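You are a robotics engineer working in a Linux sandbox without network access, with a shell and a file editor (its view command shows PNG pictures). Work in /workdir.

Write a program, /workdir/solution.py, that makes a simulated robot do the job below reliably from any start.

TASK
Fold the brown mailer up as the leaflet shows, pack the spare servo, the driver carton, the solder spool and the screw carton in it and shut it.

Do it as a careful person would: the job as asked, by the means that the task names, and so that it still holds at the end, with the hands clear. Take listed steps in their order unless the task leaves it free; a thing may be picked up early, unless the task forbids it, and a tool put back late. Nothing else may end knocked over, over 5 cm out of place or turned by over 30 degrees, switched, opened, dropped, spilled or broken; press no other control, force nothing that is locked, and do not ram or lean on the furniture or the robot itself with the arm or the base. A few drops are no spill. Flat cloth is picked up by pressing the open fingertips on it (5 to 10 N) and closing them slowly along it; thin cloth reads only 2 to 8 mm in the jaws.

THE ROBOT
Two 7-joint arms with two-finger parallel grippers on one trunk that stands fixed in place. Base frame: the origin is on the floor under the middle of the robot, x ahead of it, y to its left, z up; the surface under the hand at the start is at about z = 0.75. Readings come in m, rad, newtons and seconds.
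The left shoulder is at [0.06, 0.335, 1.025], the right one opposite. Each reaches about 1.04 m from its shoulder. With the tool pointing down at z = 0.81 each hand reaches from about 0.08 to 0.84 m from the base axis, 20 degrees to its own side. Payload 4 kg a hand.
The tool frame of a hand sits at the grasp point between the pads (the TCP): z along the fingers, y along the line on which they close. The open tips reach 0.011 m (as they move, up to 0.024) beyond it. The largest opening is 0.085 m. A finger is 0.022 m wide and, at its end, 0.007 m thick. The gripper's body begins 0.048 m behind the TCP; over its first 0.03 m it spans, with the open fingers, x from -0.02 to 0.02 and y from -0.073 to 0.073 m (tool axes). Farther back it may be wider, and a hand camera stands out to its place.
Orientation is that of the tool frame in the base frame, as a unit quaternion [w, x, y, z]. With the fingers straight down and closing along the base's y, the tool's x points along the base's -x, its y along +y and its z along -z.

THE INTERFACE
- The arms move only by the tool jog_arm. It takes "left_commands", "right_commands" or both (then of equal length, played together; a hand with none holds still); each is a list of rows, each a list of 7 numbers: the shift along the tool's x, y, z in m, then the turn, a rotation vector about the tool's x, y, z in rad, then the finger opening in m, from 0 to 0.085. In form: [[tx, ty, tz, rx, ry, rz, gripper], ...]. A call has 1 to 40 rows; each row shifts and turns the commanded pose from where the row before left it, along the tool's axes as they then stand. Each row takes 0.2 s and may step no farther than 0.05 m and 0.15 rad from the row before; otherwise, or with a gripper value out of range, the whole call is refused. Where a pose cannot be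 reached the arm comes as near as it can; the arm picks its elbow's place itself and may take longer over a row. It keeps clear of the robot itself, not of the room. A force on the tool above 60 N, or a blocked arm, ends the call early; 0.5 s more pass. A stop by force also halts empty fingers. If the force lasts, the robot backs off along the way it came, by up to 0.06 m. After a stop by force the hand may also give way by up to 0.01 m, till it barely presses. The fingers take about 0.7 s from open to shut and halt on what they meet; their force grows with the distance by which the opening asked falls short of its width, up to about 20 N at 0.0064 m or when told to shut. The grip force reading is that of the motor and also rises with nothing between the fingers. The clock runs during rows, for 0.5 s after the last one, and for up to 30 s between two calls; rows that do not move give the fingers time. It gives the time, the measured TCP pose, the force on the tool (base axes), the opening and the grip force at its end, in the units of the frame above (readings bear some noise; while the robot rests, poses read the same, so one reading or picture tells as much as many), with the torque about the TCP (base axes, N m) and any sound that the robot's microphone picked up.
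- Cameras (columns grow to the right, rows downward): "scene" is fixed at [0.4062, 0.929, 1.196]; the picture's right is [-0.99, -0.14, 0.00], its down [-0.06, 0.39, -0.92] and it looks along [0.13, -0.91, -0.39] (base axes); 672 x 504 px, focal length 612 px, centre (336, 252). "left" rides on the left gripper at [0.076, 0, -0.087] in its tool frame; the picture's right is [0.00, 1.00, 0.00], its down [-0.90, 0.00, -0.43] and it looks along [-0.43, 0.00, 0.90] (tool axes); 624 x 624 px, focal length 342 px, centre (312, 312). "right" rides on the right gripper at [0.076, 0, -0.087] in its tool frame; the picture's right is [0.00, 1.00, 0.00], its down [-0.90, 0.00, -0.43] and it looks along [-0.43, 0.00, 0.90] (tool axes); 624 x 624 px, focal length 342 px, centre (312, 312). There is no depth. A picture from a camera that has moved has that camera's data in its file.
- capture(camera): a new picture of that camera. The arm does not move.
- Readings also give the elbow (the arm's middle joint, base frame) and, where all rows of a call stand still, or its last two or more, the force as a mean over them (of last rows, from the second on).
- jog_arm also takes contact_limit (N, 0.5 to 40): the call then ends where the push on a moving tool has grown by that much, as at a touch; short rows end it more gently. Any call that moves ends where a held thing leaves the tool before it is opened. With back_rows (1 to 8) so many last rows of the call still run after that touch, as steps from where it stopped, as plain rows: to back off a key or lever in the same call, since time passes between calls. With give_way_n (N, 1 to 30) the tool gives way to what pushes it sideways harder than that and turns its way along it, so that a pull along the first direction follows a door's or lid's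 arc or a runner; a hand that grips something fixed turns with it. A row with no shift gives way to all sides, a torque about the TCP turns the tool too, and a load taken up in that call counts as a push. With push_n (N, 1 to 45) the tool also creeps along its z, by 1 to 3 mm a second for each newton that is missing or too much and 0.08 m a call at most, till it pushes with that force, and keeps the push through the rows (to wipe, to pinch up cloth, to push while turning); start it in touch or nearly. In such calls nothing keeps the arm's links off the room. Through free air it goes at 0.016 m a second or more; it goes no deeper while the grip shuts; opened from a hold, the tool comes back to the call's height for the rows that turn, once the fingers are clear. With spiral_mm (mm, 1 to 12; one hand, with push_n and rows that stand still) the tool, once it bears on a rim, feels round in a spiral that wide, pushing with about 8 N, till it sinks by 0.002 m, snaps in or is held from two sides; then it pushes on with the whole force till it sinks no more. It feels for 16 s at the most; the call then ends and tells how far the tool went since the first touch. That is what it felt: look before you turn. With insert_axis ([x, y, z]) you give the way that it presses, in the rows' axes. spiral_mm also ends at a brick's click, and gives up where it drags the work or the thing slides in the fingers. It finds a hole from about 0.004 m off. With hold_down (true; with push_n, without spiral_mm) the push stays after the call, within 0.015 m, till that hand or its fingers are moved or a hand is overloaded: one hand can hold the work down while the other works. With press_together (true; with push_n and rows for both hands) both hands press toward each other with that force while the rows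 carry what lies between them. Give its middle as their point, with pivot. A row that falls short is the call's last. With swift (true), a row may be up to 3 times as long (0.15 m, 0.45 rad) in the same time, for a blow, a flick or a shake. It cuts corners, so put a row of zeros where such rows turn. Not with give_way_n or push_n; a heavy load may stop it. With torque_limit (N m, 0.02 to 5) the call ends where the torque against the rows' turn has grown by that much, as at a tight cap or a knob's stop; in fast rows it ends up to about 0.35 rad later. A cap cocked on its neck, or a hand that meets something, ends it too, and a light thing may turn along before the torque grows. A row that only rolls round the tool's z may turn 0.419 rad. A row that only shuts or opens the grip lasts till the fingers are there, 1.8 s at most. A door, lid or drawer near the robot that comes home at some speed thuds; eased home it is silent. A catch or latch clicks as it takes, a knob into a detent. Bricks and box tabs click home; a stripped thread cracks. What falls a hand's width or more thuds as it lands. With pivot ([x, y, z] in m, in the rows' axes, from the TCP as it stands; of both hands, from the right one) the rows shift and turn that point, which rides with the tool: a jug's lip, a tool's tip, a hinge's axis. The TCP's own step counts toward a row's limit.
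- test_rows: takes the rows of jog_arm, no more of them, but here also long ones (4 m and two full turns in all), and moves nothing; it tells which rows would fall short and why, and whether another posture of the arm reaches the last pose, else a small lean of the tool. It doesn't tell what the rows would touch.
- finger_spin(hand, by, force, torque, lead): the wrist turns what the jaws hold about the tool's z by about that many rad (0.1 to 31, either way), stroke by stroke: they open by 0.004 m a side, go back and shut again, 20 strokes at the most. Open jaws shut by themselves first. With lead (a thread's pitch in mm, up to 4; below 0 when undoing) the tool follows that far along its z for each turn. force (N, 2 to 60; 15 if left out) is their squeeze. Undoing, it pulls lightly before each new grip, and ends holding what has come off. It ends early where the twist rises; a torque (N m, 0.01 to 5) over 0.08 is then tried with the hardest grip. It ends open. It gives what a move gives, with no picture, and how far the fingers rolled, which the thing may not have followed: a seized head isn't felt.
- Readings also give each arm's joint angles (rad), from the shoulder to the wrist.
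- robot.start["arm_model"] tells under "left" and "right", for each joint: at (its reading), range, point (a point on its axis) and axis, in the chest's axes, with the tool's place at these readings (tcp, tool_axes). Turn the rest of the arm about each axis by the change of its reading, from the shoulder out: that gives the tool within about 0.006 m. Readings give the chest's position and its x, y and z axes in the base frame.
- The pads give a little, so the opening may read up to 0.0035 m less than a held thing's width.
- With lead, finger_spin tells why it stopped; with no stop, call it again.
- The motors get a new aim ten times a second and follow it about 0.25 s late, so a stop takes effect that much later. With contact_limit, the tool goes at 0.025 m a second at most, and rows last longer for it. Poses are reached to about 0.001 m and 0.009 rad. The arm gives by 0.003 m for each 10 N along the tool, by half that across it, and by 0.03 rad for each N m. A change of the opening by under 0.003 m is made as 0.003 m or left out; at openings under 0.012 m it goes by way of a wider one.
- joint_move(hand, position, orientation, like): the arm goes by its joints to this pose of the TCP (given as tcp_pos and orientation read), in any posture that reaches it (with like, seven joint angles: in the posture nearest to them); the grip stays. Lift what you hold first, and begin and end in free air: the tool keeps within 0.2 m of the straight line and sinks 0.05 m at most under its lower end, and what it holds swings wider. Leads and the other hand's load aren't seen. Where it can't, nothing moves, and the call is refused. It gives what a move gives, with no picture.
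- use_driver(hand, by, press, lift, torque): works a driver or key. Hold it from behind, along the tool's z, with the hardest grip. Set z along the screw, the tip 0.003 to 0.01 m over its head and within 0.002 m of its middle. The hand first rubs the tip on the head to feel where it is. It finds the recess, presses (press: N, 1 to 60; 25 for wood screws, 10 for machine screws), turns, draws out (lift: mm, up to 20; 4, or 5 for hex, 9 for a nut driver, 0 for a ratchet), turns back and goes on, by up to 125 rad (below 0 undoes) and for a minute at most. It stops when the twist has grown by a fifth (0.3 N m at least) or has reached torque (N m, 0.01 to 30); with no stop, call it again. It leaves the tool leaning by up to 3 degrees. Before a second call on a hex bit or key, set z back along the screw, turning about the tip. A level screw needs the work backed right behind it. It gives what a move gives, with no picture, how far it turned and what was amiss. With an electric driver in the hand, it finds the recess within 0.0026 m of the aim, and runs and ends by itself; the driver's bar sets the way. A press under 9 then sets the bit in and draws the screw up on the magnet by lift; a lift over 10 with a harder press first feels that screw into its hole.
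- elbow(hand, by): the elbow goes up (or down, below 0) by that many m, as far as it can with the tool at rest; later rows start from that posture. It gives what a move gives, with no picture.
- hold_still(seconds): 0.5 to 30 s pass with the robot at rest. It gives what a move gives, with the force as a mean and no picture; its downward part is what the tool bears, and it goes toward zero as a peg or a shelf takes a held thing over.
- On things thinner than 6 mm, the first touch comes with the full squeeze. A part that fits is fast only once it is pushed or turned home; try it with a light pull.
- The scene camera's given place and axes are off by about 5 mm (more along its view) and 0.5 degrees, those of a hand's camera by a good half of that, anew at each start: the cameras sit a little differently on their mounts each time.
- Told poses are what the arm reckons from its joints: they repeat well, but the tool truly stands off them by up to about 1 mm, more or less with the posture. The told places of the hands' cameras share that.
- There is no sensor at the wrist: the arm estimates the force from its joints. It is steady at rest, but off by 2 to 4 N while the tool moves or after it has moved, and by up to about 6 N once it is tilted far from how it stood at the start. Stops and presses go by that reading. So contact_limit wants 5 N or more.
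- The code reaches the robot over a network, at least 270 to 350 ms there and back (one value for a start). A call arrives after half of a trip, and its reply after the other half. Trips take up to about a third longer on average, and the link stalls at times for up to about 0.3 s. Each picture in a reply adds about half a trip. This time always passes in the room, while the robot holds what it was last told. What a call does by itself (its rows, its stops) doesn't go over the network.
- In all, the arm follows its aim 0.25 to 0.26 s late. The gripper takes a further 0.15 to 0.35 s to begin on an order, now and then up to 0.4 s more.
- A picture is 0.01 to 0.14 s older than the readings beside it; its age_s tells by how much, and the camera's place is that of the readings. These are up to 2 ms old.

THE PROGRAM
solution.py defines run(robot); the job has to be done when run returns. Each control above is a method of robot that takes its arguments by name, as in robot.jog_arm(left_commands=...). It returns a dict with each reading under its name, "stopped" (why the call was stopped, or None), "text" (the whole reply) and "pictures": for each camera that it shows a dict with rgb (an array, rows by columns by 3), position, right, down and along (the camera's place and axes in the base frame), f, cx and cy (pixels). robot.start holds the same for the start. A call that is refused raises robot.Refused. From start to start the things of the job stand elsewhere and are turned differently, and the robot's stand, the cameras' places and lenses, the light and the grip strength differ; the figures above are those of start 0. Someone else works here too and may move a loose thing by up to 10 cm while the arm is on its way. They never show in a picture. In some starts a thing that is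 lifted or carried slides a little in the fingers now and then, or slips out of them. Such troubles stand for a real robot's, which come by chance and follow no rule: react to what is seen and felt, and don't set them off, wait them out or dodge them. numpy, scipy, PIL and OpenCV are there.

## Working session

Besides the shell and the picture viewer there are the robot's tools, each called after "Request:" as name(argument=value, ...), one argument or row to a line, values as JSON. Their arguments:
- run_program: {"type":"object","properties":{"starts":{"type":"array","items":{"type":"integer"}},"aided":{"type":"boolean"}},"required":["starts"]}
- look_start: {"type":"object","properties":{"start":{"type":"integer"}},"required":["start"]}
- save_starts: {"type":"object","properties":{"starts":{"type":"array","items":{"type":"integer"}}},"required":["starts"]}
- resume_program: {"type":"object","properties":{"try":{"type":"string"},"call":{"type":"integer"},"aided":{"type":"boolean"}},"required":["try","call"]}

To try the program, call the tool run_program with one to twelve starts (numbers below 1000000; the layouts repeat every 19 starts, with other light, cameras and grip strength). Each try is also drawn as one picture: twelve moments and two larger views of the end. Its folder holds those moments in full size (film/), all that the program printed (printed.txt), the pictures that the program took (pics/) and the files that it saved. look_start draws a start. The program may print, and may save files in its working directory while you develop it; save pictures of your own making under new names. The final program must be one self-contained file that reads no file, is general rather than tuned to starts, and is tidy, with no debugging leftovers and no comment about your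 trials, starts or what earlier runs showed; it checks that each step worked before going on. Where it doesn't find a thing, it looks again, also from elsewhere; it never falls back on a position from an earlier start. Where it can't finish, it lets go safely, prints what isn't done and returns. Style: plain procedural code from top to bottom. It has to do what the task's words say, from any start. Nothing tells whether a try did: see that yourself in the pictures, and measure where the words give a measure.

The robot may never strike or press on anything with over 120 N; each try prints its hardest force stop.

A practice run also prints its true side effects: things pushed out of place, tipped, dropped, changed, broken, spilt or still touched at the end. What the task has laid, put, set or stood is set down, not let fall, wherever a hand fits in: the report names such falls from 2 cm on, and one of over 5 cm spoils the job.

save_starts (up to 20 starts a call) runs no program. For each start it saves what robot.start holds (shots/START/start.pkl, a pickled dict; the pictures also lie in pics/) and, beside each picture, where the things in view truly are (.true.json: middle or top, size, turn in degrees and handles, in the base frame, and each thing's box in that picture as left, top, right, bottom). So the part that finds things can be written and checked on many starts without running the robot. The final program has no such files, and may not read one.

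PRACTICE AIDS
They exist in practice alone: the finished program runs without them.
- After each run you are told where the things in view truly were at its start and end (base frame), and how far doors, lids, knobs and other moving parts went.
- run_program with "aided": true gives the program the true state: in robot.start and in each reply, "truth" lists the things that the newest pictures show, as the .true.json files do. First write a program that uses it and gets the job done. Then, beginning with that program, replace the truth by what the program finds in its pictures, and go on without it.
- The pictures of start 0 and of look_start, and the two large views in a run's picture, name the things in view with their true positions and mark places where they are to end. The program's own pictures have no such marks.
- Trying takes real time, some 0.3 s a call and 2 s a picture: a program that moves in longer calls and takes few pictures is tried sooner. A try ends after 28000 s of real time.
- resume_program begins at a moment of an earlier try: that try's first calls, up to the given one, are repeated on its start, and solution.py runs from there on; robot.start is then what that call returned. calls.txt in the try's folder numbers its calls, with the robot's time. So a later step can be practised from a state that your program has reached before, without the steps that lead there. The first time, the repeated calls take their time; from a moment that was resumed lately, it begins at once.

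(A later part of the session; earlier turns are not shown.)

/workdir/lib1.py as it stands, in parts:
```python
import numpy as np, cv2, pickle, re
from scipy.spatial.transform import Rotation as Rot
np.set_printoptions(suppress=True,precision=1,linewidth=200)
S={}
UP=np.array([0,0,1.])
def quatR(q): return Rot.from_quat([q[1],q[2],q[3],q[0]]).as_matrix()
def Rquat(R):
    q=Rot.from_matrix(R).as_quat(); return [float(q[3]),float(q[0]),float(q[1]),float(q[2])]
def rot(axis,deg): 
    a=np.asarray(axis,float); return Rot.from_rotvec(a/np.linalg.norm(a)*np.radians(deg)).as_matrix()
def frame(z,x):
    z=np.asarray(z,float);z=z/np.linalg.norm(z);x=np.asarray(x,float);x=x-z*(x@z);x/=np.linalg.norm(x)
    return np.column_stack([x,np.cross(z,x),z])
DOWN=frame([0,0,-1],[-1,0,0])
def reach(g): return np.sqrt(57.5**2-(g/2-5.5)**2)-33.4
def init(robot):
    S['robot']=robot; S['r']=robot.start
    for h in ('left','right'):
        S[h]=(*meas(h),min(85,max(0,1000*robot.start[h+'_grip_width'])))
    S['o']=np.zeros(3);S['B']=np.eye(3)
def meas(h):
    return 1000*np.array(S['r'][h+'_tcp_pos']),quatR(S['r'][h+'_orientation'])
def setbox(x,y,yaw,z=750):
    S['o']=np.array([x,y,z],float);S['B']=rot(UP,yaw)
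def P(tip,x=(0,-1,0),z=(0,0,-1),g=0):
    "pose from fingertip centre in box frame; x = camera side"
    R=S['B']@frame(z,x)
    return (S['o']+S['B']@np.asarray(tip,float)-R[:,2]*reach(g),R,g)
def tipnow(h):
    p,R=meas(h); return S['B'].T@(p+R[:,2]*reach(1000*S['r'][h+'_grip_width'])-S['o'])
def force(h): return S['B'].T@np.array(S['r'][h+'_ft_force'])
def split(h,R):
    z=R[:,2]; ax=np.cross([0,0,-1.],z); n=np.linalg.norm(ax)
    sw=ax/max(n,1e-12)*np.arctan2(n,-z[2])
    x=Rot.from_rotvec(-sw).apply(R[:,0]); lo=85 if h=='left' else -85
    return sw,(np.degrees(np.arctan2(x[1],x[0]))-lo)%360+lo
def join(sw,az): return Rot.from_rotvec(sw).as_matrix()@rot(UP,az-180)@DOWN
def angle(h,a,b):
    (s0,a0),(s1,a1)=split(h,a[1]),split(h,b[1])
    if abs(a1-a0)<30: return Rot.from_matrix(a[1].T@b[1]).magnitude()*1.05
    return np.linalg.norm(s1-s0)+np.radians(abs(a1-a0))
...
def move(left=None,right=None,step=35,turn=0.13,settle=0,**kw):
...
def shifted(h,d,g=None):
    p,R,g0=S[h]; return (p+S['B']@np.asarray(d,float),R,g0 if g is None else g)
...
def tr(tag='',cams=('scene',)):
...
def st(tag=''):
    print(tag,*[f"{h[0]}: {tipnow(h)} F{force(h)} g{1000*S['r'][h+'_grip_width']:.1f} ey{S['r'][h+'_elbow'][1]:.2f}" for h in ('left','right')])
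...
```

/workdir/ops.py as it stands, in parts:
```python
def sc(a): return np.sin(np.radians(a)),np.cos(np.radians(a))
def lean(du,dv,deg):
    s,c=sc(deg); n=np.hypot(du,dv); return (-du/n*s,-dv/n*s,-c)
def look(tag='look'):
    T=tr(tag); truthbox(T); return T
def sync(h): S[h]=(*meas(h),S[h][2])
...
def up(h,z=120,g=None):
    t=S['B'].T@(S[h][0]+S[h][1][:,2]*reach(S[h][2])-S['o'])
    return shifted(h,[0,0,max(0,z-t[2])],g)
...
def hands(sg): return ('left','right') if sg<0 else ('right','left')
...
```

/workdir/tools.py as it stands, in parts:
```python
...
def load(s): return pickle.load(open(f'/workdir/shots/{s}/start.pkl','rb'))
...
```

```bash
cd /workdir; tail -14 runs/023_start16/calls.txt | tr '\n' ';'
cat >> ops.py <<'E'
def s_ears2(sg,nudge=True):
    h,o=hands(sg); Z=lean(sg,0,55); X=(-sg,0,0); look()
    E=lambda w,v,z=14,g=0:P([sg*w,v,z],X,Z,g)
    move(**{h:[E(115,0,g=70),E(90,0,g=44),E(70,0,g=44)]},step=8)
    move(**{h:[E(50,0,g=50)]},step=6); st(); tr('50')
    S['robot'].hold_still(seconds=3)
    move(**{h:[E(120,0,g=50)]},step=15); tr('ears')
    if nudge:
        Z=lean(sg,0.7,55)
        move(**{h:[E(150,40,30),P([sg*140,100,30],X,Z),P([sg*66,90,30],X,Z)]})
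        move(**{h:[P([sg*66,61,30],X,Z)]},step=6); st(); tr('nudge')
        move(**{h:[P([sg*66,90,30],X,Z),P([sg*150,110,40],X,Z),P([sg*200,40,90],F)]},step=20); tr('nudged')
def QQ(sg):
    def Q(w,z,lam=0,g=0,v=0,ref='lead',beta=0):
        s,c=sc(lam); k,b={'lead':(g/2+7,0),'ledge':(g/2+13,6),'outer':(-g/2,0),'inner':(g/2,0),'mid':(0,0)}[ref]
        sb,cb=sc(beta)
        return P([sg*(w+k*c-b*s),v,z-k*s-b*c],F,(-sg*s*cb,sb,-c*cb),g)
    return Q
def s_side(sg,V=-28):
    h,o=hands(sg); look(); Q=QQ(sg)
    edge=209; push=8
    move(**{h:[Q(edge+9,90,v=V),Q(edge+9,10,v=V)]})
    move(**{h:[Q(edge+9,-1,v=V),Q(edge+9,-1,v=V),Q(edge-push,-1,v=V)]},step=5,settle=1); st('push')
    got=tipnow(h)[0]*sg-7; print('  edge',got-edge); L=61; H=got-L
    move(**{h:[Q(got-push,-1,v=V)]+[Q(H+(L-push)*sc(a)[1],-1+(L-push*0.6)*sc(a)[0],v=V) for a in np.linspace(3,58,12)]},step=7)
    move(**{h:[Q(215,45,v=V),Q(215,22,40,v=-8,ref='ledge')]},step=15); look('rest')
    C=lambda p,g=0,R=92:Q(83+R*sc(p)[1],1.5+R*sc(p)[0],40,g,-8,'ledge')
    move(**{h:[Q(185,22,40,v=-8,ref='ledge'),C(20),C(30),C(40),C(50),C(60),C(70),C(80,15),C(90,36),C(100,36),C(110,36)]},step=10); st(); tr('up')
    O=lambda w,z,lam,g,v,b:Q(w,z,lam,g,v,'outer',b)
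    move(**{h:[O(85,48,38,36,-4,3),O(85,40,20,36,8,10),O(85,25,0,32,20,15)]},step=5); st(); tr('0deg')
    move(**{h:[O(85,22,0,18,20,15)]},step=5,settle=3); st(); tr('18')
    move(**{h:[O(79.5,22,0,0,20,15)]},step=5,settle=4); st(); tr('shut')
def s_click(sg):
    h,o=hands(sg); sync(o)
    move(**{o:[shifted(o,[0,0,0],30)]*4+[shifted(o,[-sg*60,0,110],30)]},settle=1); sync(o); look('released')
    Z=lean(-sg,-0.1,50)
    E=lambda w,z:P([sg*w,-40,z],F,Z,0)
    move(**{o:[E(0,130),E(60,90),E(74,76)]})
    for z in (62,54,48,42):
        move(**{o:[E(74,z)]},step=3); st(); tr(z)
    move(**{h:[shifted(h,[0,0,0],11)]},settle=4); st(); tr('loose')
    move(**{o:[E(74,74),E(0,130)]}); tr('unpressed')
    move(**{h:[shifted(h,[0,0,0],30)]},settle=4); tr('free')
E
cat > e.py <<'E'
def run(robot):
    init(robot); s_ears2(-1); s_side(-1); s_click(-1)
E
cat lib1.py ops.py e.py > solution.py
```

```text
73 163.8 s capture;74 167.0 s jog_arm;75 167.3 s capture;76 169.9 s jog_arm;77 170.3 s capture;78 172.9 s jog_arm;79 173.2 s capture;80 176.4 s jog_arm;81 176.7 s capture;82 178.1 s jog_arm;83 178.5 s capture;84 182.5 s hold_still;85 185.3 s jog_arm;86 185.6 s capture;
```

Request:
resume_program(
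  try="023_start16",
  call=79,
  aided=true,
)

```text
start 16: the program ran to its end; ended at 247 s after 43 calls; force stops 0; side effects: spares box left side is still touched; spares box left inner is still touched; picture: runs/028_start16/film.png
truly, at the start (base frame, m): brown mailer middle [0.416, 0.099, 0.751], turned -96.0 degrees; spare servo middle [0.446, -0.197, 0.766], turned -89.0 degrees; brown mailer inside top [0.42, 0.099, 0.753], turned -96.0 degrees; driver carton middle [0.447, -0.281, 0.764], turned -89.0 degrees; solder spool middle [0.356, -0.198, 0.765], turned -89.0 degrees; screw carton middle [0.357, -0.282, 0.764], turned -89.0 degrees; brown mailer back wall middle [0.499, 0.091, 0.751], turned to -0.0 degrees (shut 90.0, open 0.0); picking board middle [0.401, -0.24, 0.753], turned -89.0 degrees; brown mailer left outer wall middle [0.427, 0.211, 0.751], turned to -0.0 degrees (shut 90.0, open 0.0); brown mailer left back ear middle [0.508, 0.194, 0.751], turned to 0.0 degrees (shut 90.0, open 0.0); brown mailer front wall middle [0.334, 0.108, 0.751], turned to 0.0 degrees (shut 90.0, open 0.0); brown mailer right back ear middle [0.487, -0.012, 0.751], turned to 0.0 degrees (shut 90.0, open 0.0); brown mailer right outer wall middle [0.405, -0.013, 0.751], turned to -0.0 degrees (shut 90.0, open 0.0); brown mailer left wall top middle [0.431, 0.243, 0.751], turned to 0.0 degrees (shut 90.0, open 0.0); brown mailer lid middle [0.58, 0.083, 0.751], turned to -0.0 degrees (shut 90.0, open 0.0); brown mailer left front ear middle [0.345, 0.21, 0.751], turned to -0.0 degrees (shut 90.0, open 0.0)
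truly, at the end (base frame, m): brown mailer middle [0.349, 0.201, 0.751], turned -88.0 degrees; brown mailer inside top [0.353, 0.201, 0.753], turned -88.0 degrees; solder spool middle [0.356, -0.198, 0.765], turned -89.0 degrees; screw carton middle [0.357, -0.282, 0.764], turned -89.0 degrees; brown mailer left inner wall middle [0.347, 0.268, 0.789], turned to 108.6 degrees (shut 90.0, open 0.0); brown mailer left outer wall middle [0.347, 0.285, 0.781], turned to 88.0 degrees (shut 90.0, open 0.0); brown mailer left wall top middle [0.347, 0.284, 0.812], turned to 44.7 degrees (shut 90.0, open 0.0); brown mailer left back ear middle [0.378, 0.282, 0.78], turned to 89.3 degrees (shut 90.0, open 0.0); brown mailer left front ear middle [0.316, 0.28, 0.78], turned to 89.3 degrees (shut 90.0, open 0.0); brown mailer left lid wing middle [0.402, 0.296, 0.863], turned to 1.0 degrees (shut 90.0, open 0.0); brown mailer back wall middle [0.404, 0.202, 0.781], turned to 88.6 degrees (shut 90.0, open 0.0); brown mailer front wall middle [0.294, 0.199, 0.78], turned to 88.9 degrees (shut 90.0, open 0.0); brown mailer lid middle [0.405, 0.202, 0.862], turned to 0.4 degrees (shut 90.0, open 0.0); brown mailer tuck flap middle [0.405, 0.202, 0.94], turned to 3.5 degrees (shut 90.0, open 0.0); brown mailer right lid wing middle [0.408, 0.109, 0.863], turned to 0.1 degrees (shut 90.0, open 0.0); brown mailer right front ear middle [0.295, 0.096, 0.779], turned to -4.8 degrees (shut 90.0, open 0.0)
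truly, parts that move: brown mailer back wall turns from 90 (shut) to 0 (open) degrees: -0 at the start, -0 to 154.2 on the way, 88.6 at the end; brown mailer left outer wall turns from 90 (shut) to 0 (open) degrees: -0 at the start, -0.2 to 90.5 on the way, 88 at the end; brown mailer left back ear turns from 90 (shut) to 0 (open) degrees: 0 at the start, -50.9 to 145.8 on the way, 89.3 at the end; brown mailer front wall turns from 90 (shut) to 0 (open) degrees: 0 at the start, 0 to 90 on the way, 88.9 at the end; brown mailer right back ear turns from 90 (shut) to 0 (open) degrees: 0 at the start, -50.9 to 0 on the way, -24.1 at the end; brown mailer right outer wall turns from 90 (shut) to 0 (open) degrees: -0 at the start, -0 to 0.3 on the way, 0.3 at the end; brown mailer left wall top turns from 90 (shut) to 0 (open) degrees: 0 at the start, -0.3 to 59.3 on the way, 44.7 at the end; brown mailer lid turns from 90 (shut) to 0 (open) degrees: -0 at the start, -1.9 to 1.4 on the way, 0.4 at the end
t box [ 1.  -0.1  2. ] yaw -88.0 tilt 0 BW=92 FW=90 LBE=84 LFE=88 LIW=24 LWT=0 LID=0 RBE=-24 RFE=-5 RWT=-1
 l: [-71.7  -8.2  64.2] F[-1.1  0.   0.9] g36.3 ey0.72 r: [ 20.4 -54.2  10.2] F[ 8.2 -1.4 22.7] g3.3 ey-0.16
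up box [-1.  0.  2.] yaw -88.0 tilt 0 BW=89 FW=89 LBE=90 LFE=90 LIW=53 LLW=1 LOW=90 LWT=16 LID=0 RBE=-24 RFE=-5 RWT=-1
 l: [-69.1  18.9  26. ] F[-3.9 -1.4  1.5] g31.2 ey0.42 r: [ 20.1 -53.5   9.9] F[ 8.9 -0.8 23.9] g2.7 ey-0.16
0deg box [0. 1. 1.] yaw -88.0 tilt 0 BW=88 FW=89 LBE=90 LFE=90 LIW=133 LLW=1 LOW=90 LWT=14 LID=0 RBE=-24 RFE=-5 RWT=-1
 l: [-74.8  20.2  22.5] F[2.7 0.9 0. ] g20.7 ey0.43 r: [ 20.  -53.5   9.8] F[ 8.8 -1.6 22.8] g2.7 ey-0.16
18 box [-1.  1.  2.] yaw -88.0 tilt 0 BW=88 FW=89 LBE=90 LFE=90 LIW=133 LLW=1 LOW=90 LWT=29 LID=0 RBE=-24 RFE=-5 RWT=-1
 l: [-80.7  19.9  21.6] F[-2.5  0.4  3.1] g10.8 ey0.43 r: [ 19.1 -53.1   9.9] F[ 9.1 -1.5 24. ] g2.7 ey-0.16
shut box [-1.  1.  2.] yaw -88.0 tilt 0 BW=89 FW=90 LBE=90 LFE=90 LIW=124 LLW=1 LOW=90 LWT=53 LID=0 RBE=-24 RFE=-5 RWT=-1
released box [ 2.  -0.1  3. ] yaw -88.0 tilt 1 BW=89 FW=90 LBE=90 LFE=90 LIW=121 LLW=1 LOW=90 LWT=58 LID=0 RFE=-5
 l: [-80.9  19.7  21.7] F[-3.3  1.2 -0.7] g9.3 ey0.44 r: [-73.2 -39.3  61.2] F[ 3.9 -1.6 -1.4] g0.0 ey-0.10
62 box [-1.  0.  3.] yaw -88.0 tilt 1 BW=89 FW=90 LBE=90 LFE=90 LIW=121 LLW=1 LOW=90 LWT=59 LID=0 RBE=-24 RFE=-5 TF=4
 l: [-80.4  19.5  21.6] F[-1.  -0.6  0.2] g9.3 ey0.43 r: [-73.1 -39.5  53.6] F[ 2.7 -0.7 -0.2] g0.0 ey-0.10
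54 box [0. 0. 3.] yaw -88.0 tilt 1 BW=89 FW=90 LBE=90 LFE=90 LIW=120 LLW=1 LOW=90 LWT=59 LID=0 RBE=-24 RFE=-5 TF=4
 l: [-81.   19.9  21.7] F[-1.7 -0.2 -1.3] g9.3 ey0.43 r: [-73.2 -39.4  51.8] F[ 4.2 -0.9  7.6] g0.0 ey-0.10
48 box [-1.  0.  2.] yaw -88.0 tilt 0 BW=89 FW=90 LBE=90 LFE=90 LIW=120 LLW=1 LOW=90 LWT=59 LID=0 RBE=-24 RFE=-5 TF=4
 l: [-81.1  19.9  21.7] F[-1.9  0.7 -0.4] g9.3 ey0.43 r: [-73.2 -39.4  51.6] F[ 8.3 -3.  18.1] g0.0 ey-0.10
42 box [-1.  0.  2.] yaw -88.0 tilt 0 BW=89 FW=90 LBE=90 LFE=90 LIW=120 LLW=1 LOW=90 LWT=59 LID=0 RBE=-24 RFE=-5 TF=4
 l: [-80.4  19.7  21.5] F[-1.5  0.1 -0.3] g11.7 ey0.44 r: [-73.4 -39.3  51.7] F[ 6.  -1.9 17.2] g0.0 ey-0.10
loose box [-2.   0.1  2. ] yaw -88.0 tilt 0 BW=89 FW=90 LBE=90 LFE=90 LIW=120 LLW=1 LOW=90 LWT=56 LID=0 RBE=-24 RFE=-5 TF=4
unpressed box [-2.   0.1  2. ] yaw -88.0 tilt 0 BW=89 FW=89 LBE=90 LFE=90 LIW=121 LLW=1 LOW=90 LWT=55 LID=0 RFE=-5 TF=4
free box [-10.    0.3   1. ] yaw -88.0 tilt 0 BW=89 FW=89 LBE=89 LFE=89 LIW=109 LLW=1 LOW=88 LWT=45 RFE=-5 TF=4
```

```bash
cd /workdir; tail -20 runs/028_start16/calls.txt | tr '\n' ';'
cat > e.py <<'E'
def run(robot):
    init(robot); sg=-1; h,o=hands(sg); look(); Q=QQ(sg)
    S[h]=(*S[h][:2],0)
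    c=tipnow(h)[0]*sg; print('centre',c)
    Z=lean(-sg,-0.1,50)
    E=lambda w,z:P([sg*(c+w+4.5),-40,z+5.4],F,Z,0)
    move(**{o:[E(-80,130),E(-20,90),E(1,72)]})
    move(**{o:[E(1,60)]},step=3); st(); tr('touch')
    move(**{o:[E(1,50)]},step=3); st(); tr('press')
    for w in (-3,-7,-11):
        move(**{o:[E(w,48)]},step=2); st(); tr(w)
    move(**{o:[E(-8,74),E(-80,130)]}); tr('unpressed')
    move(**{h:[shifted(h,[0,0,0],30)]},settle=4); tr('free')
E
cat lib1.py ops.py e.py > solution.py
```

```text
103 221.0 s capture;104 223.5 s jog_arm;105 223.9 s capture;106 227.1 s jog_arm;107 227.4 s capture;108 232.2 s jog_arm;109 234.0 s jog_arm;110 234.4 s capture;111 236.0 s jog_arm;112 236.3 s capture;113 237.7 s jog_arm;114 238.0 s capture;115 239.4 s jog_arm;116 239.8 s capture;117 241.7 s jog_arm;118 242.1 s capture;119 243.9 s jog_arm;120 244.2 s capture;121 246.8 s jog_arm;122 247.2 s capture;
```

Request:
resume_program(
  try="028_start16",
  call=107,
  aided=true,
)

```text
start 16: the program ran to its end; ended at 249 s after 16 calls; force stops 1, the hardest at 60 N; side effects: spares box left side is still touched; spares box left inner is still touched; picture: runs/029_start16/film.png
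truly, at the start (base frame, m): brown mailer middle [0.416, 0.099, 0.751], turned -96.0 degrees; spare servo middle [0.446, -0.197, 0.766], turned -89.0 degrees; brown mailer inside top [0.42, 0.099, 0.753], turned -96.0 degrees; driver carton middle [0.447, -0.281, 0.764], turned -89.0 degrees; solder spool middle [0.356, -0.198, 0.765], turned -89.0 degrees; screw carton middle [0.357, -0.282, 0.764], turned -89.0 degrees; brown mailer back wall middle [0.499, 0.091, 0.751], turned to -0.0 degrees (shut 90.0, open 0.0); picking board middle [0.401, -0.24, 0.753], turned -89.0 degrees; brown mailer left outer wall middle [0.427, 0.211, 0.751], turned to -0.0 degrees (shut 90.0, open 0.0); brown mailer left back ear middle [0.508, 0.194, 0.751], turned to 0.0 degrees (shut 90.0, open 0.0); brown mailer front wall middle [0.334, 0.108, 0.751], turned to 0.0 degrees (shut 90.0, open 0.0); brown mailer right back ear middle [0.487, -0.012, 0.751], turned to 0.0 degrees (shut 90.0, open 0.0); brown mailer right outer wall middle [0.405, -0.013, 0.751], turned to -0.0 degrees (shut 90.0, open 0.0); brown mailer left wall top middle [0.431, 0.243, 0.751], turned to 0.0 degrees (shut 90.0, open 0.0); brown mailer lid middle [0.58, 0.083, 0.751], turned to -0.0 degrees (shut 90.0, open 0.0); brown mailer left front ear middle [0.345, 0.21, 0.751], turned to -0.0 degrees (shut 90.0, open 0.0)
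truly, at the end (base frame, m): brown mailer middle [0.349, 0.203, 0.751], turned -89.0 degrees; brown mailer inside top [0.353, 0.203, 0.753], turned -89.0 degrees; solder spool middle [0.356, -0.198, 0.765], turned -89.0 degrees; screw carton middle [0.357, -0.282, 0.764], turned -89.0 degrees; brown mailer left inner wall middle [0.348, 0.27, 0.789], turned to 107.9 degrees (shut 90.0, open 0.0); brown mailer left outer wall middle [0.347, 0.287, 0.781], turned to 88.0 degrees (shut 90.0, open 0.0); brown mailer left wall top middle [0.347, 0.286, 0.812], turned to 45.8 degrees (shut 90.0, open 0.0); brown mailer left back ear middle [0.378, 0.284, 0.78], turned to 89.3 degrees (shut 90.0, open 0.0); brown mailer left front ear middle [0.317, 0.282, 0.78], turned to 89.3 degrees (shut 90.0, open 0.0); brown mailer left lid wing middle [0.403, 0.297, 0.863], turned to 0.9 degrees (shut 90.0, open 0.0); brown mailer back wall middle [0.404, 0.204, 0.781], turned to 88.4 degrees (shut 90.0, open 0.0); brown mailer front wall middle [0.295, 0.201, 0.78], turned to 89.0 degrees (shut 90.0, open 0.0); brown mailer lid middle [0.406, 0.204, 0.862], turned to 0.4 degrees (shut 90.0, open 0.0); brown mailer tuck flap middle [0.406, 0.204, 0.94], turned to 3.5 degrees (shut 90.0, open 0.0); brown mailer right lid wing middle [0.408, 0.111, 0.863], turned to 0.1 degrees (shut 90.0, open 0.0); brown mailer right front ear middle [0.295, 0.098, 0.779], turned to -4.8 degrees (shut 90.0, open 0.0)
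truly, parts that move: brown mailer back wall turns from 90 (shut) to 0 (open) degrees: -0 at the start, -0 to 92.6 on the way, 88.4 at the end; brown mailer left outer wall turns from 90 (shut) to 0 (open) degrees: -0 at the start, -0.2 to 90.5 on the way, 88 at the end; brown mailer left back ear turns from 90 (shut) to 0 (open) degrees: 0 at the start, 0 to 145.8 on the way, 89.3 at the end; brown mailer front wall turns from 90 (shut) to 0 (open) degrees: 0 at the start, 0 to 89.8 on the way, 89 at the end; brown mailer right back ear turns from 90 (shut) to 0 (open) degrees: 0 at the start, -24.2 to 0 on the way, -24.1 at the end; brown mailer right outer wall turns from 90 (shut) to 0 (open) degrees: -0 at the start, -0 to 0.3 on the way, 0.1 at the end; brown mailer left wall top turns from 90 (shut) to 0 (open) degrees: 0 at the start, -0.3 to 60.3 on the way, 45.8 at the end; brown mailer lid turns from 90 (shut) to 0 (open) degrees: -0 at the start, -0 to 0.5 on the way, 0.4 at the end
look box [349. 191. 753.] yaw -88.0 tilt 1 BW=89 FW=90 LBE=90 LFE=90 LIW=121 LLW=1 LOW=90 LWT=58 LID=0 RBE=-24 RWT=-1
centre 80.55432654638597
   !! stopped in row 19 (right hand): the force on the tool passed its limit at 60 N (the readings are from after the stop); the commanded pose is now the measured one
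 l: [-86.8  22.2  21.5] F[-13.3   5.1   2.1] g9.3 ey0.45 r: [-83.7 -39.4  69.7] F[15.6 -6.8  3.6] g0.0 ey-0.10
touch box [-5.9  2.2  5. ] yaw -89.0 tilt 2 BW=89 FW=90 LBE=90 LFE=90 LIW=120 LLW=1 LOW=90 LWT=59 LID=0 RBE=-24 RFE=-5 RWT=-1 TF=4
 l: [-86.9  22.2  21.4] F[-12.5   4.9   0.4] g9.3 ey0.45 r: [-84.6 -39.2  62.9] F[14.5 -6.9  9.5] g0.3 ey-0.09
press box [-5.9  2.2  4. ] yaw -89.0 tilt 2 BW=89 FW=90 LBE=90 LFE=90 LIW=120 LLW=1 LOW=90 LWT=60 LID=0 RBE=-24 RFE=-5 RWT=-1 TF=4
 l: [-86.5  22.   21.5] F[-11.1   4.5   1. ] g9.3 ey0.44 r: [-84.2 -39.4  62.6] F[10.3 -6.6 10.1] g0.9 ey-0.09
-3 box [-5.9  2.2  3. ] yaw -89.0 tilt 1 BW=89 FW=90 LBE=90 LFE=90 LIW=120 LLW=1 LOW=90 LWT=60 LID=0 RBE=-24 RFE=-5 RWT=-1 TF=4
 l: [-85.1  21.7  21.6] F[-9.4  4.5  1.1] g9.3 ey0.44 r: [-81.7 -39.8  62.7] F[ 6.5 -4.7  7.4] g1.2 ey-0.09
-7 box [-4.9  2.2  2. ] yaw -89.0 tilt 0 BW=89 FW=90 LBE=90 LFE=90 LIW=120 LLW=1 LOW=90 LWT=60 LID=0 RBE=-24 RFE=-5 RWT=-1 TF=4
 l: [-84.   21.3  21.6] F[-4.6  1.   1.6] g9.3 ey0.44 r: [-78.7 -39.3  61.1] F[ 2.3 -1.9  6.5] g0.9 ey-0.10
-11 box [-3.9  2.1  2. ] yaw -88.0 tilt 0 BW=89 FW=90 LBE=90 LFE=90 LIW=120 LLW=1 LOW=90 LWT=60 LID=0 RBE=-24 RFE=-5 RWT=-1 TF=4
unpressed box [-2.   0.1  2. ] yaw -88.0 tilt 0 BW=89 FW=90 LBE=90 LFE=90 LIW=119 LLW=1 LOW=90 LWT=60 LID=0 RFE=-5 TF=4
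free box [-12.    0.4   1. ] yaw -89.0 tilt 0 BW=88 FW=89 LBE=89 LFE=89 LIW=108 LLW=1 LOW=88 LWT=46 RFE=-5 TF=4
```

```bash
cd /workdir
cat tools.py; cat > model.py <<'E'
import numpy as np
from scipy.spatial import cKDTree
def box(c,h,R=np.eye(3)): return (np.array(c,float),np.array(h,float),R)
def link(a,b,t,w):
    a=np.array([0,*a]);b=np.array([0,*b]);d=b-a;L=np.linalg.norm(d);d/=L
    return box((a+b)/2,[w,t,L/2+t*0.6],np.column_stack([[1,0,0],np.cross(d,[1,0,0]),d]))
def hand(g):
    "boxes in the tool frame (mm)"
    B={}; T=138.4
    y=g/2-5.5; z=np.sqrt(57.5**2-y*y); a=np.arctan2(37,44)-np.arctan2(y,z)
    for s in (1,-1):
        j=np.array([13.2+y,60.9+z-T]); m=lambda p:(s*p[0],p[1])
        B[f'pad{s}']=box([0,s*(g/2+3.5),j[1]+25.7],[11,3.5,18.75])
        B[f'back{s}']=box([0,s*(g/2+10),j[1]+19],[10,3,19.5])
        B[f'spring{s}']=link(m((13.2,60.9-T)),m(j),6,19)
        o=j+[18,-6.5]; c=np.array([30.6+31.5*np.cos(a)+3.76*np.sin(a),54.9+31.5*np.sin(a)-3.76*np.cos(a)-T])
        B[f'foll{s}']=link(m(j),m(o),6.5,13)
        B[f'coupler{s}']=link(m(o),m(c),6.5,13.5)
        B[f'driver{s}']=link(m((30.6,54.9-T)),m(c),6.5,8)
    B['palm']=box([0,0,57-T],[30,42,17])
    for k in range(3):
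        t=np.radians(30*k); R=np.array([[np.cos(t),-np.sin(t),0],[np.sin(t),np.cos(t),0],[0,0,1]])
        B[f'body{k}']=box([0,0,-65-T],[41,11,105],R); R=R@np.array([[0,-1,0],[1,0,0],[0,0,1]]); B[f'body{k+3}']=box([0,0,-65-T],[41,11,105],R)
    B['block']=box([-45,0,-102],[12,18,19])
    t=np.radians(-25.5); B['cam']=box([76+5,0,-87-12],[15,45,14],np.array([[np.cos(t),0,np.sin(t)],[0,1,0],[-np.sin(t),0,np.cos(t)]]))
    B['mount']=box([55,0,-125],[25,25,14])
    return B
def world(pose):
    p,R,g=pose; return {k:(p+R@c,h,R@r) for k,(c,h,r) in hand(g).items()}
def surf(b,step=3):
    c,h,R=b; P=[]
    for i in range(3):
        j,k=(i+1)%3,(i+2)%3
        u,v=np.meshgrid(np.linspace(-h[j],h[j],int(2*h[j]/step)+2),np.linspace(-h[k],h[k],int(2*h[k]/step)+2))
        for s in (1,-1):
            q=np.zeros((u.size,3)); q[:,i]=s*h[i]; q[:,j]=u.ravel(); q[:,k]=v.ravel(); P.append(q)
    return np.vstack(P)@R.T+c
def sdf(b,P):
    c,h,R=b; q=np.abs((P-c)@R)-h
    return np.linalg.norm(np.maximum(q,0),axis=1)+np.minimum(q.max(1),0)
def gap(A,pts,skip=()):
    "A: boxes; pts: name->points. smallest distances"
    out=[]
    for n,P in pts.items():
        best=min((sdf(b,P).min(),k) for k,b in A.items() if not k.startswith(tuple(skip)) or not skip)
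        out.append((round(float(best[0]),1),best[1],n))
    return sorted(out)
def handgap(a,b): return gap(world(a),{k:surf(v,4) for k,v in world(b).items()})[:3]
def draw(im,cam,pose,col=(0,255,0),k=1):
    import cv2
    for c,h,R in world(pose).values():
        V=np.array([[x,y,z] for x in(-1,1) for y in(-1,1) for z in(-1,1)])*h@R.T+c
        d=V/1000-cam['position']; Z=d@cam['along']; U=np.c_[cam['cx']+cam['f']*(d@cam['right'])/Z,cam['cy']+cam['f']*(d@cam['down'])/Z]*k
        for i in range(8):
            for b in (1,2,4):
                if not i&b: cv2.line(im,tuple(map(int,U[i])),tuple(map(int,U[i|b])),col,1,cv2.LINE_AA)
E
cat > /tmp/t.py <<'E'
import sys; sys.path.insert(0,'/workdir')
exec(open('/workdir/lib1.py').read()); exec(open('/workdir/ops.py').read())
import model,json
from PIL import Image
setbox(352,193,-90)
cam={k:np.array(v) for k,v in json.load(open('/workdir/runs/021_start16/pics/122_scene.json')).items() if k in('position','right','down','along','f','cx','cy')}
im=np.array(Image.open('/workdir/runs/021_start16/pics/122_scene.png').convert('RGB').resize((672*3,504*3),Image.LANCZOS)); im0=im.copy()
model.draw(im,cam,P([-69.5,-0.5,28.6],F,g=33.9),k=3)
model.draw(im,cam,P([20.2,-53.8,8.7],(-1,0,0),lean(1,0,30),3),(255,0,0),k=3)
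Image.fromarray(np.hstack([im0[450:1400,850:1650],im[450:1400,850:1650]])).save('/workdir/v/a.png')
E
python3 /tmp/t.py
```

```text
import pickle,json,numpy as np,cv2
from PIL import Image
def load(s): return pickle.load(open(f'/workdir/shots/{s}/start.pkl','rb'))
def truth(s):
    T={}
    for c in ['scene','left','right']:
        for t in json.load(open(f'/workdir/shots/{s}/pics/000_{c}.true.json'))['things']: T[t['name']]=t
    return T
def proj(p,P):
    d=np.asarray(P,float)-np.asarray(p['position'])
    z=d@np.asarray(p['along'])
    return np.stack([p['cx']+p['f']*(d@np.asarray(p['right']))/z,p['cy']+p['f']*(d@np.asarray(p['down']))/z],-1)
def rect(p,o,ex,ey,xs,ys):
    X,Y=np.meshgrid(xs,ys)
    P=np.asarray(o)+X[...,None]*np.asarray(ex)+Y[...,None]*np.asarray(ey)
    uv=proj(p,P).astype(np.float32)-0.5
    return cv2.remap(p['rgb'],uv[...,0],uv[...,1],cv2.INTER_CUBIC)
def loadpic(path):
    p=json.load(open(path.replace('.png','.json'))); p['rgb']=np.array(Image.open(path).convert('RGB')); return p
```

View /workdir/v/a.png

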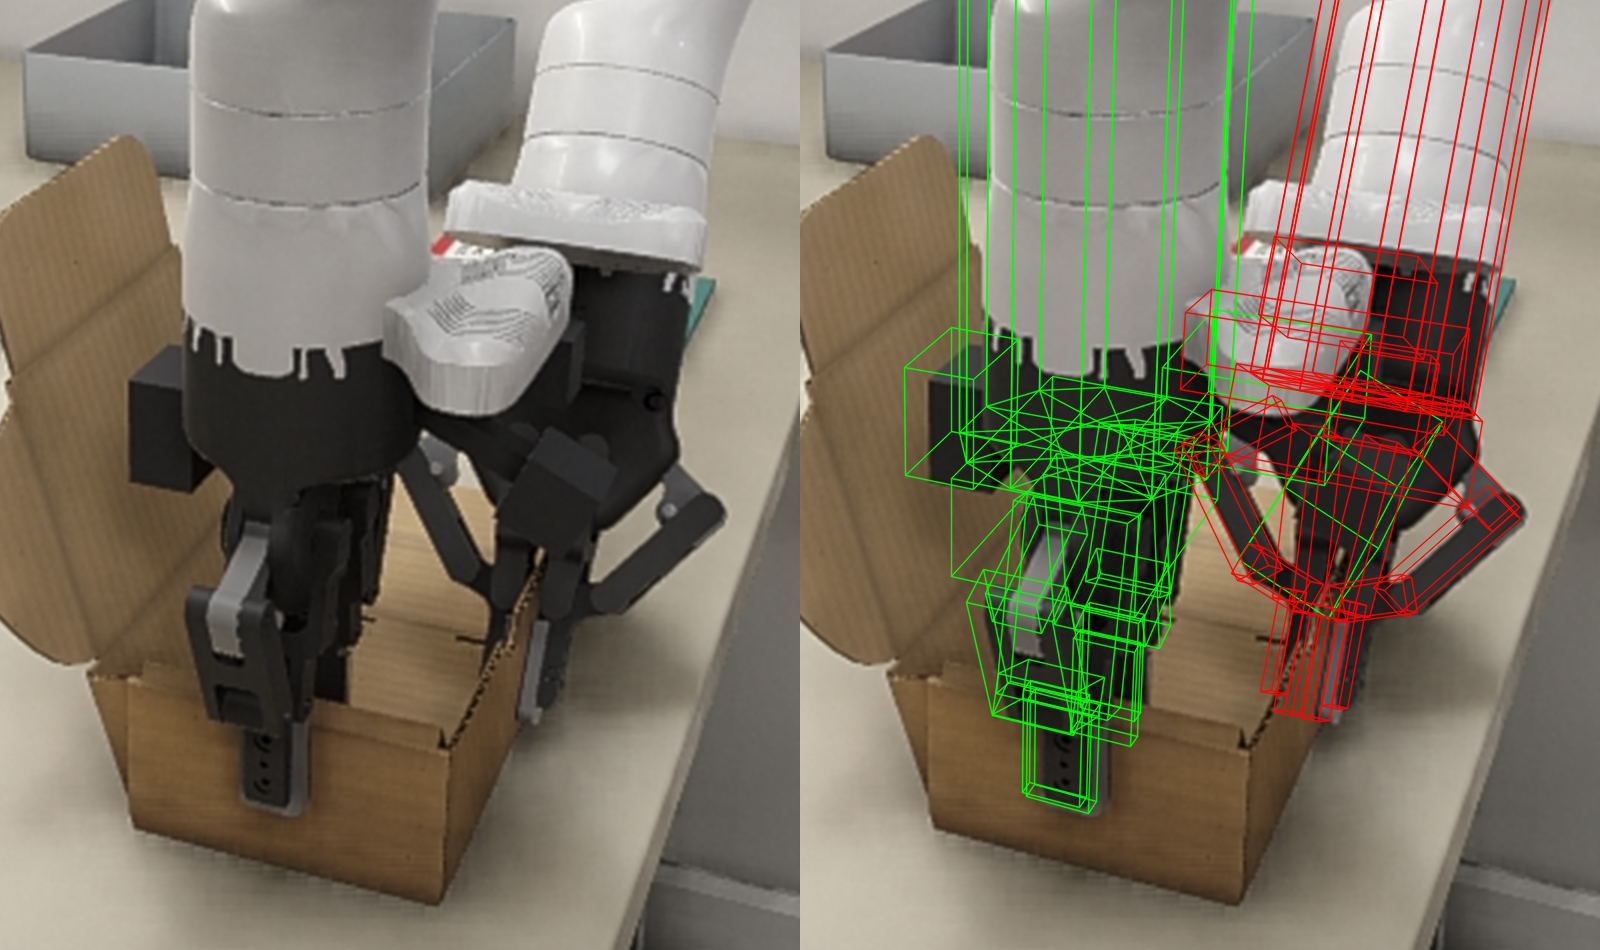

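```bash
cd /workdir; python3 - <<'E'
s=open('model.py').read()
s=s.replace("box([76+5,0,-87-12],[15,45,14]","box([76+5,0,-87-11],[14,18,13]").replace("B['mount']=box([55,0,-125],[25,25,14])","B['mount']=box([56,0,-150],[22,46,14]); B['bracket']=box([58,0,-122],[22,10,14])")
s+='''
from scipy.spatial.transform import Rotation as Rot
from matplotlib.path import Path
def mir(P,su,sv): return [(su*u,sv*v) for u,v in P]
def panels():
    "name: (parent, hinge point, hinge axis, outline)"
    Q={'base':(None,None,None,[(-83,-54),(83,-54),(83,54),(-83,54)])}
    wall=[(-81.5,54),(81.5,54),(81.5,112),(-81.5,112)]
    ear=[(80,57.5),(127,57.5),(131,60),(131,95),(105,109),(80,110)]
    Q['FW']=('base',(0,-54),(-1,0),mir(wall,1,-1)); Q['BW']=('base',(0,54),(1,0),wall)
    Q['LID']=('BW',(0,112),(1,0),[(-73.5,112),(73.5,112),(73.5,217),(-73.5,217)])
    Q['TF']=('LID',(0,217),(1,0),[(-68,217),(68,217),(68,252),(62,266),(48,272),(-48,272),(-62,266),(-68,252)])
    for n,s in (('L',-1),('R',1)):
        Q[n+'FE']=('FW',(s*80,0),(0,-s),mir(ear,s,-1)); Q[n+'BE']=('BW',(s*80,0),(0,-s),mir(ear,s,1))
        Q[n+'OW']=('base',(s*83,0),(0,-s),mir([(83,-55.5),(141,-55.5),(141,55.5),(83,55.5)],s,1))
        Q[n+'WT']=(n+'OW',(s*141,0),(0,-s),mir([(141,-51),(148,-51),(148,51),(141,51)],s,1))
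        Q[n+'IW']=(n+'WT',(s*148,0),(0,-s),mir([(148,-51),(206,-49),(206,49),(148,51)],s,1))
        Q[n+'LW']=('LID',(s*72,0),(0,-s),mir([(72,116),(95,127),(105,137),(122,163),(122,195),(72,212)],s,1))
    return Q
PAN=panels()
def place(A):
    T={'base':(np.eye(3),np.zeros(3))}
    def get(n):
        if n not in T:
            par,p,ax,_=PAN[n]; R0,t0=get(par); p=np.array([*p,1.5]); R=Rot.from_rotvec(np.array([*ax,0])*np.radians(A.get(n,0))).as_matrix()
            T[n]=(R0@R,t0+R0@(p-R@p))
        return T[n]
    for n in PAN: get(n)
    return T
def cloud(A,step=3):
    T=place(A); out={}
    for n,(_,_,_,O) in PAN.items():
        O=np.array(O,float); lo,hi=O.min(0),O.max(0)
        G=np.stack(np.meshgrid(np.arange(lo[0],hi[0],step),np.arange(lo[1],hi[1],step)),-1).reshape(-1,2); G=G[Path(O).contains_points(G)]
        E=np.vstack([np.linspace(a,b,int(np.linalg.norm(b-a)/2)+2) for a,b in zip(O,np.roll(O,-1,0))])
        G=np.vstack([G,E]); G=np.vstack([np.c_[G,np.full(len(G),z)] for z in (0,3)])
        out[n]=G@T[n][0].T+T[n][1]
    return out
'''
open('model.py','w').write(s)
E
python3 -c "import matplotlib; print(matplotlib.__version__)"
cat > /tmp/t.py <<'E'
import sys; sys.path.insert(0,'/workdir')
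exec(open('/workdir/lib1.py').read()); exec(open('/workdir/ops.py').read())
import model
S['o']=np.zeros(3);S['B']=np.eye(3)
Q=QQ(-1)
L=Q(80.5,21.5,0,9.3,20,'mid',15)
for w in (73.2,86): print(model.handgap(L,P([-w,-40,70],F,lean(1,-0.1,50),0)))
L=Q(80,21.3,0,9.3,22,'mid',0)
print(model.handgap(L,P([-77,-20,61],F,lean(1,0,50),0)))
A=dict(FW=90,BW=89,LFE=90,LBE=90,LOW=90,LWT=59,LIW=121,RFE=-5,RBE=-24)
C=model.cloud(A)
print(model.gap(model.world(P([-73.2,-39.4,51.8],F,lean(1,-0.1,50),0)),C)[:4])
print(model.gap(model.world(Q(80.5,21.5,0,9.3,20,'mid',15)),C)[:6])
E
python3 /tmp/t.py
```

```text
Traceback (most recent call last):
  File "<string>", line 1, in <module>
    import matplotlib; print(matplotlib.__version__)
    ^^^^^^^^^^^^^^^^^
ModuleNotFoundError: No module named 'matplotlib'
Traceback (most recent call last):
  File "/tmp/t.py", line 3, in <module>
    import model
  File "/workdir/model.py", line 59, in <module>
    from matplotlib.path import Path
ModuleNotFoundError: No module named 'matplotlib'
```

```bash
cd /workdir; python3 - <<'E'
s=open('model.py').read()
s=s.replace("from matplotlib.path import Path\n","import cv2\n").replace("G=G[Path(O).contains_points(G)]","G=G[[cv2.pointPolygonTest(O.astype(np.float32),(float(a),float(b)),False)>=0 for a,b in G]]")
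open('model.py','w').write(s)
E
python3 /tmp/t.py
```

```text
[(-8.2, 'body4', 'coupler1'), (-8.0, 'palm', 'spring1'), (-7.9, 'palm', 'foll1')]
[(-11.3, 'palm', 'spring1'), (-10.9, 'body4', 'coupler1'), (-8.8, 'body4', 'driver1')]
[(-2.9, 'body5', 'coupler1'), (-1.0, 'palm', 'foll1'), (-1.0, 'palm', 'spring1')]
[(-2.0, 'pad1', 'LIW'), (-1.8, 'coupler-1', 'FW'), (0.3, 'back1', 'LWT'), (0.4, 'pad1', 'LFE')]
[(-0.4, 'pad-1', 'LIW'), (0.6, 'pad1', 'LOW'), (1.6, 'pad1', 'LWT'), (2.7, 'pad-1', 'LBE'), (6.4, 'pad-1', 'LFE'), (7.6, 'block', 'LID')]
```

```bash
cd /workdir; sed -i "s/box(\[0,0,57-T\],\[30,42,17\])/box([0,0,57-T],[21,40,17])/; s/\[41,11,105\]/[38,10,105]/g" model.py
cat > /tmp/t.py <<'E'
import sys,time; sys.path.insert(0,'/workdir')
exec(open('/workdir/lib1.py').read()); exec(open('/workdir/ops.py').read())
import model
from scipy.optimize import differential_evolution as de
S['o']=np.zeros(3);S['B']=np.eye(3)
Q=QQ(-1)
L=Q(80.5,21.5,0,9.3,20,'mid',15)
for w in (73.2,86): print(model.handgap(L,P([-w,-40,70],F,lean(1,-0.1,50),0)))
mode,lid=sys.argv[1],float(sys.argv[2])
A=dict(FW=90,BW=89,LFE=90,LBE=90,LOW=90,LWT=59,LIW=121,RFE=90,RBE=90,ROW=90,RWT=90,RIW=90,LID=lid)
C=model.cloud(A,6)
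def pack(g):
    B=model.hand(g); n=list(B); return n,np.array([B[k][0] for k in n]),np.array([B[k][1] for k in n]),np.array([B[k][2] for k in n]),np.vstack([model.surf(b,9) for k,b in B.items()])
H={g:pack(g) for g in (0,9.3,85)}
def dist(pose,Pts,nopad=False):
    n,c,h,R,_=H[pose[2]]; q=(Pts-pose[0])@pose[1]
    q=q[(np.abs(q[:,0])<140)&(np.abs(q[:,1])<120)&(q[:,2]<60)]
    if not len(q): return 40
    m=40
    for i in range(len(n)):
        if nopad and n[i].startswith(('pad','back')): continue
        m=min(m,model.sdf((c[i],h[i],R[i]),q).min())
    return m
ALL=np.vstack(list(C.values()))[::2]; OTH=np.vstack([v for k,v in C.items() if k not in('LOW','LWT','LIW','LFE','LBE')])[::2]
def poses(x):
    vr,beta,vp,az,ln,roll=x
    L=Q(80,21,0,9.3,vr,'mid',beta)
    z=np.array(lean(*sc(az)[::-1],ln)); R=frame(z,(0,-1,0))@rot((0,0,1),roll)
    if mode=='T1': tip=np.array([-78,vp,64.6+11*abs(R[2,0])+7*abs(R[2,1])])
    if mode=='T1o': tip=np.array([-78,vp,66])+R[:,1]*46*np.sign(-R[2,1]+1e-6)*-1*-1
    if mode=='T2': tip=np.array([-74.5+11*abs(R[0,0])+7*abs(R[0,1]),vp,3+11*abs(R[2,0])+7*abs(R[2,1])])
    g=85 if mode=='T1o' else 0
    return L,(tip-R[:,2]*reach(g),R,g)
def parts(x):
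    L,Pr=poses(x); pts=H[Pr[2]][4]@Pr[1].T+Pr[0]; pts=pts[pts[:,2]<260]
    return dist(L,pts[::2]),dist(L,OTH),dist(Pr,OTH,True),pts[:,2].min()
def f(x):
    a,b,c,d=parts(x); return -min(a,b+4,c+4)+0.01*x[4]
r=de(f,[(-38,38),(0,50),(-42,42),(-90,90),(0,60),(-180,180)],popsize=8,maxiter=25,seed=1,polish=False)
print(mode,lid,r.x,parts(r.x))
E
(timeout 500 python3 /tmp/t.py T1 0; timeout 200 python3 /tmp/t.py T2 0 | tail -1) & (timeout 500 python3 /tmp/t.py T1 -30 | tail -1; timeout 200 python3 /tmp/t.py T1o 0| tail -1) ; wait
```

```text
[(-5.2, 'body4', 'coupler1'), (-1.7, 'palm', 'spring1'), (-0.2, 'mount', 'driver1')]
[(-9.9, 'body4', 'coupler1'), (-7.1, 'body4', 'driver1'), (-3.4, 'palm', 'spring1')]
T1 0.0 [-34.6  48.7  15.6  20.3   0.1 -16.1] (np.float64(29.352351678620693), np.float64(-1.1500000000000004), np.float64(2.5562019020660856), np.float64(64.25000014381911))
T1 -30.0 [22.1 38.9 38.7 -0.7 24.1 59.2] (np.float64(16.03789637925534), np.float64(10.968002782469643), np.float64(11.272647396015078), np.float64(64.28040378337678))
T2 0.0 [ 20.1  14.5  -4.3 -32.1  44.  -25.3] (np.float64(4.4008054388785585), np.float64(6.447887590493595), np.float64(0.42043852872883036), np.float64(2.748294425880445))
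T1o 0.0 [ -7.   26.7  13.3 -15.4  41.6   3.6] (np.float64(8.940102487279233), np.float64(4.309519790963041), np.float64(4.483385900054174), np.float64(1.9643742588905724))
```

```bash
cd /workdir
cat > e.py <<'E'
def run(robot):
    init(robot); sg=-1; h,o=hands(sg); look(); Q=QQ(sg)
    S[h]=(*S[h][:2],0)
    c=tipnow(h)[0]*sg-4.6; print('inner face',c)
    I=lambda w,z,lam,g,v=-6,b=0:Q(c+w,z,lam,g,v,'inner',b)
    move(**{h:[I(-1,24,0,14,20,15)]},step=3,settle=2)
    move(**{h:[I(-3,30,0,20),I(-2,32,-4,50),I(-1,32,-8,85)]},step=3,turn=0.04,settle=3); st(); tr('open')
    move(**{h:[I(4,30,-8,85)]},step=2); st(); tr('preload')
    for z in (22,16,11,6,1,-4):
        move(**{h:[I(4,z,-8,85)]},step=2); st(); tr(z)
    move(**{h:[I(0,24,-8,85)]},step=4); st(); tr('eased')
    move(**{h:[I(-15,28,-8,85)]},step=4); tr('free')
E
cat lib1.py ops.py e.py > solution.py
```

```text
(no output)
```

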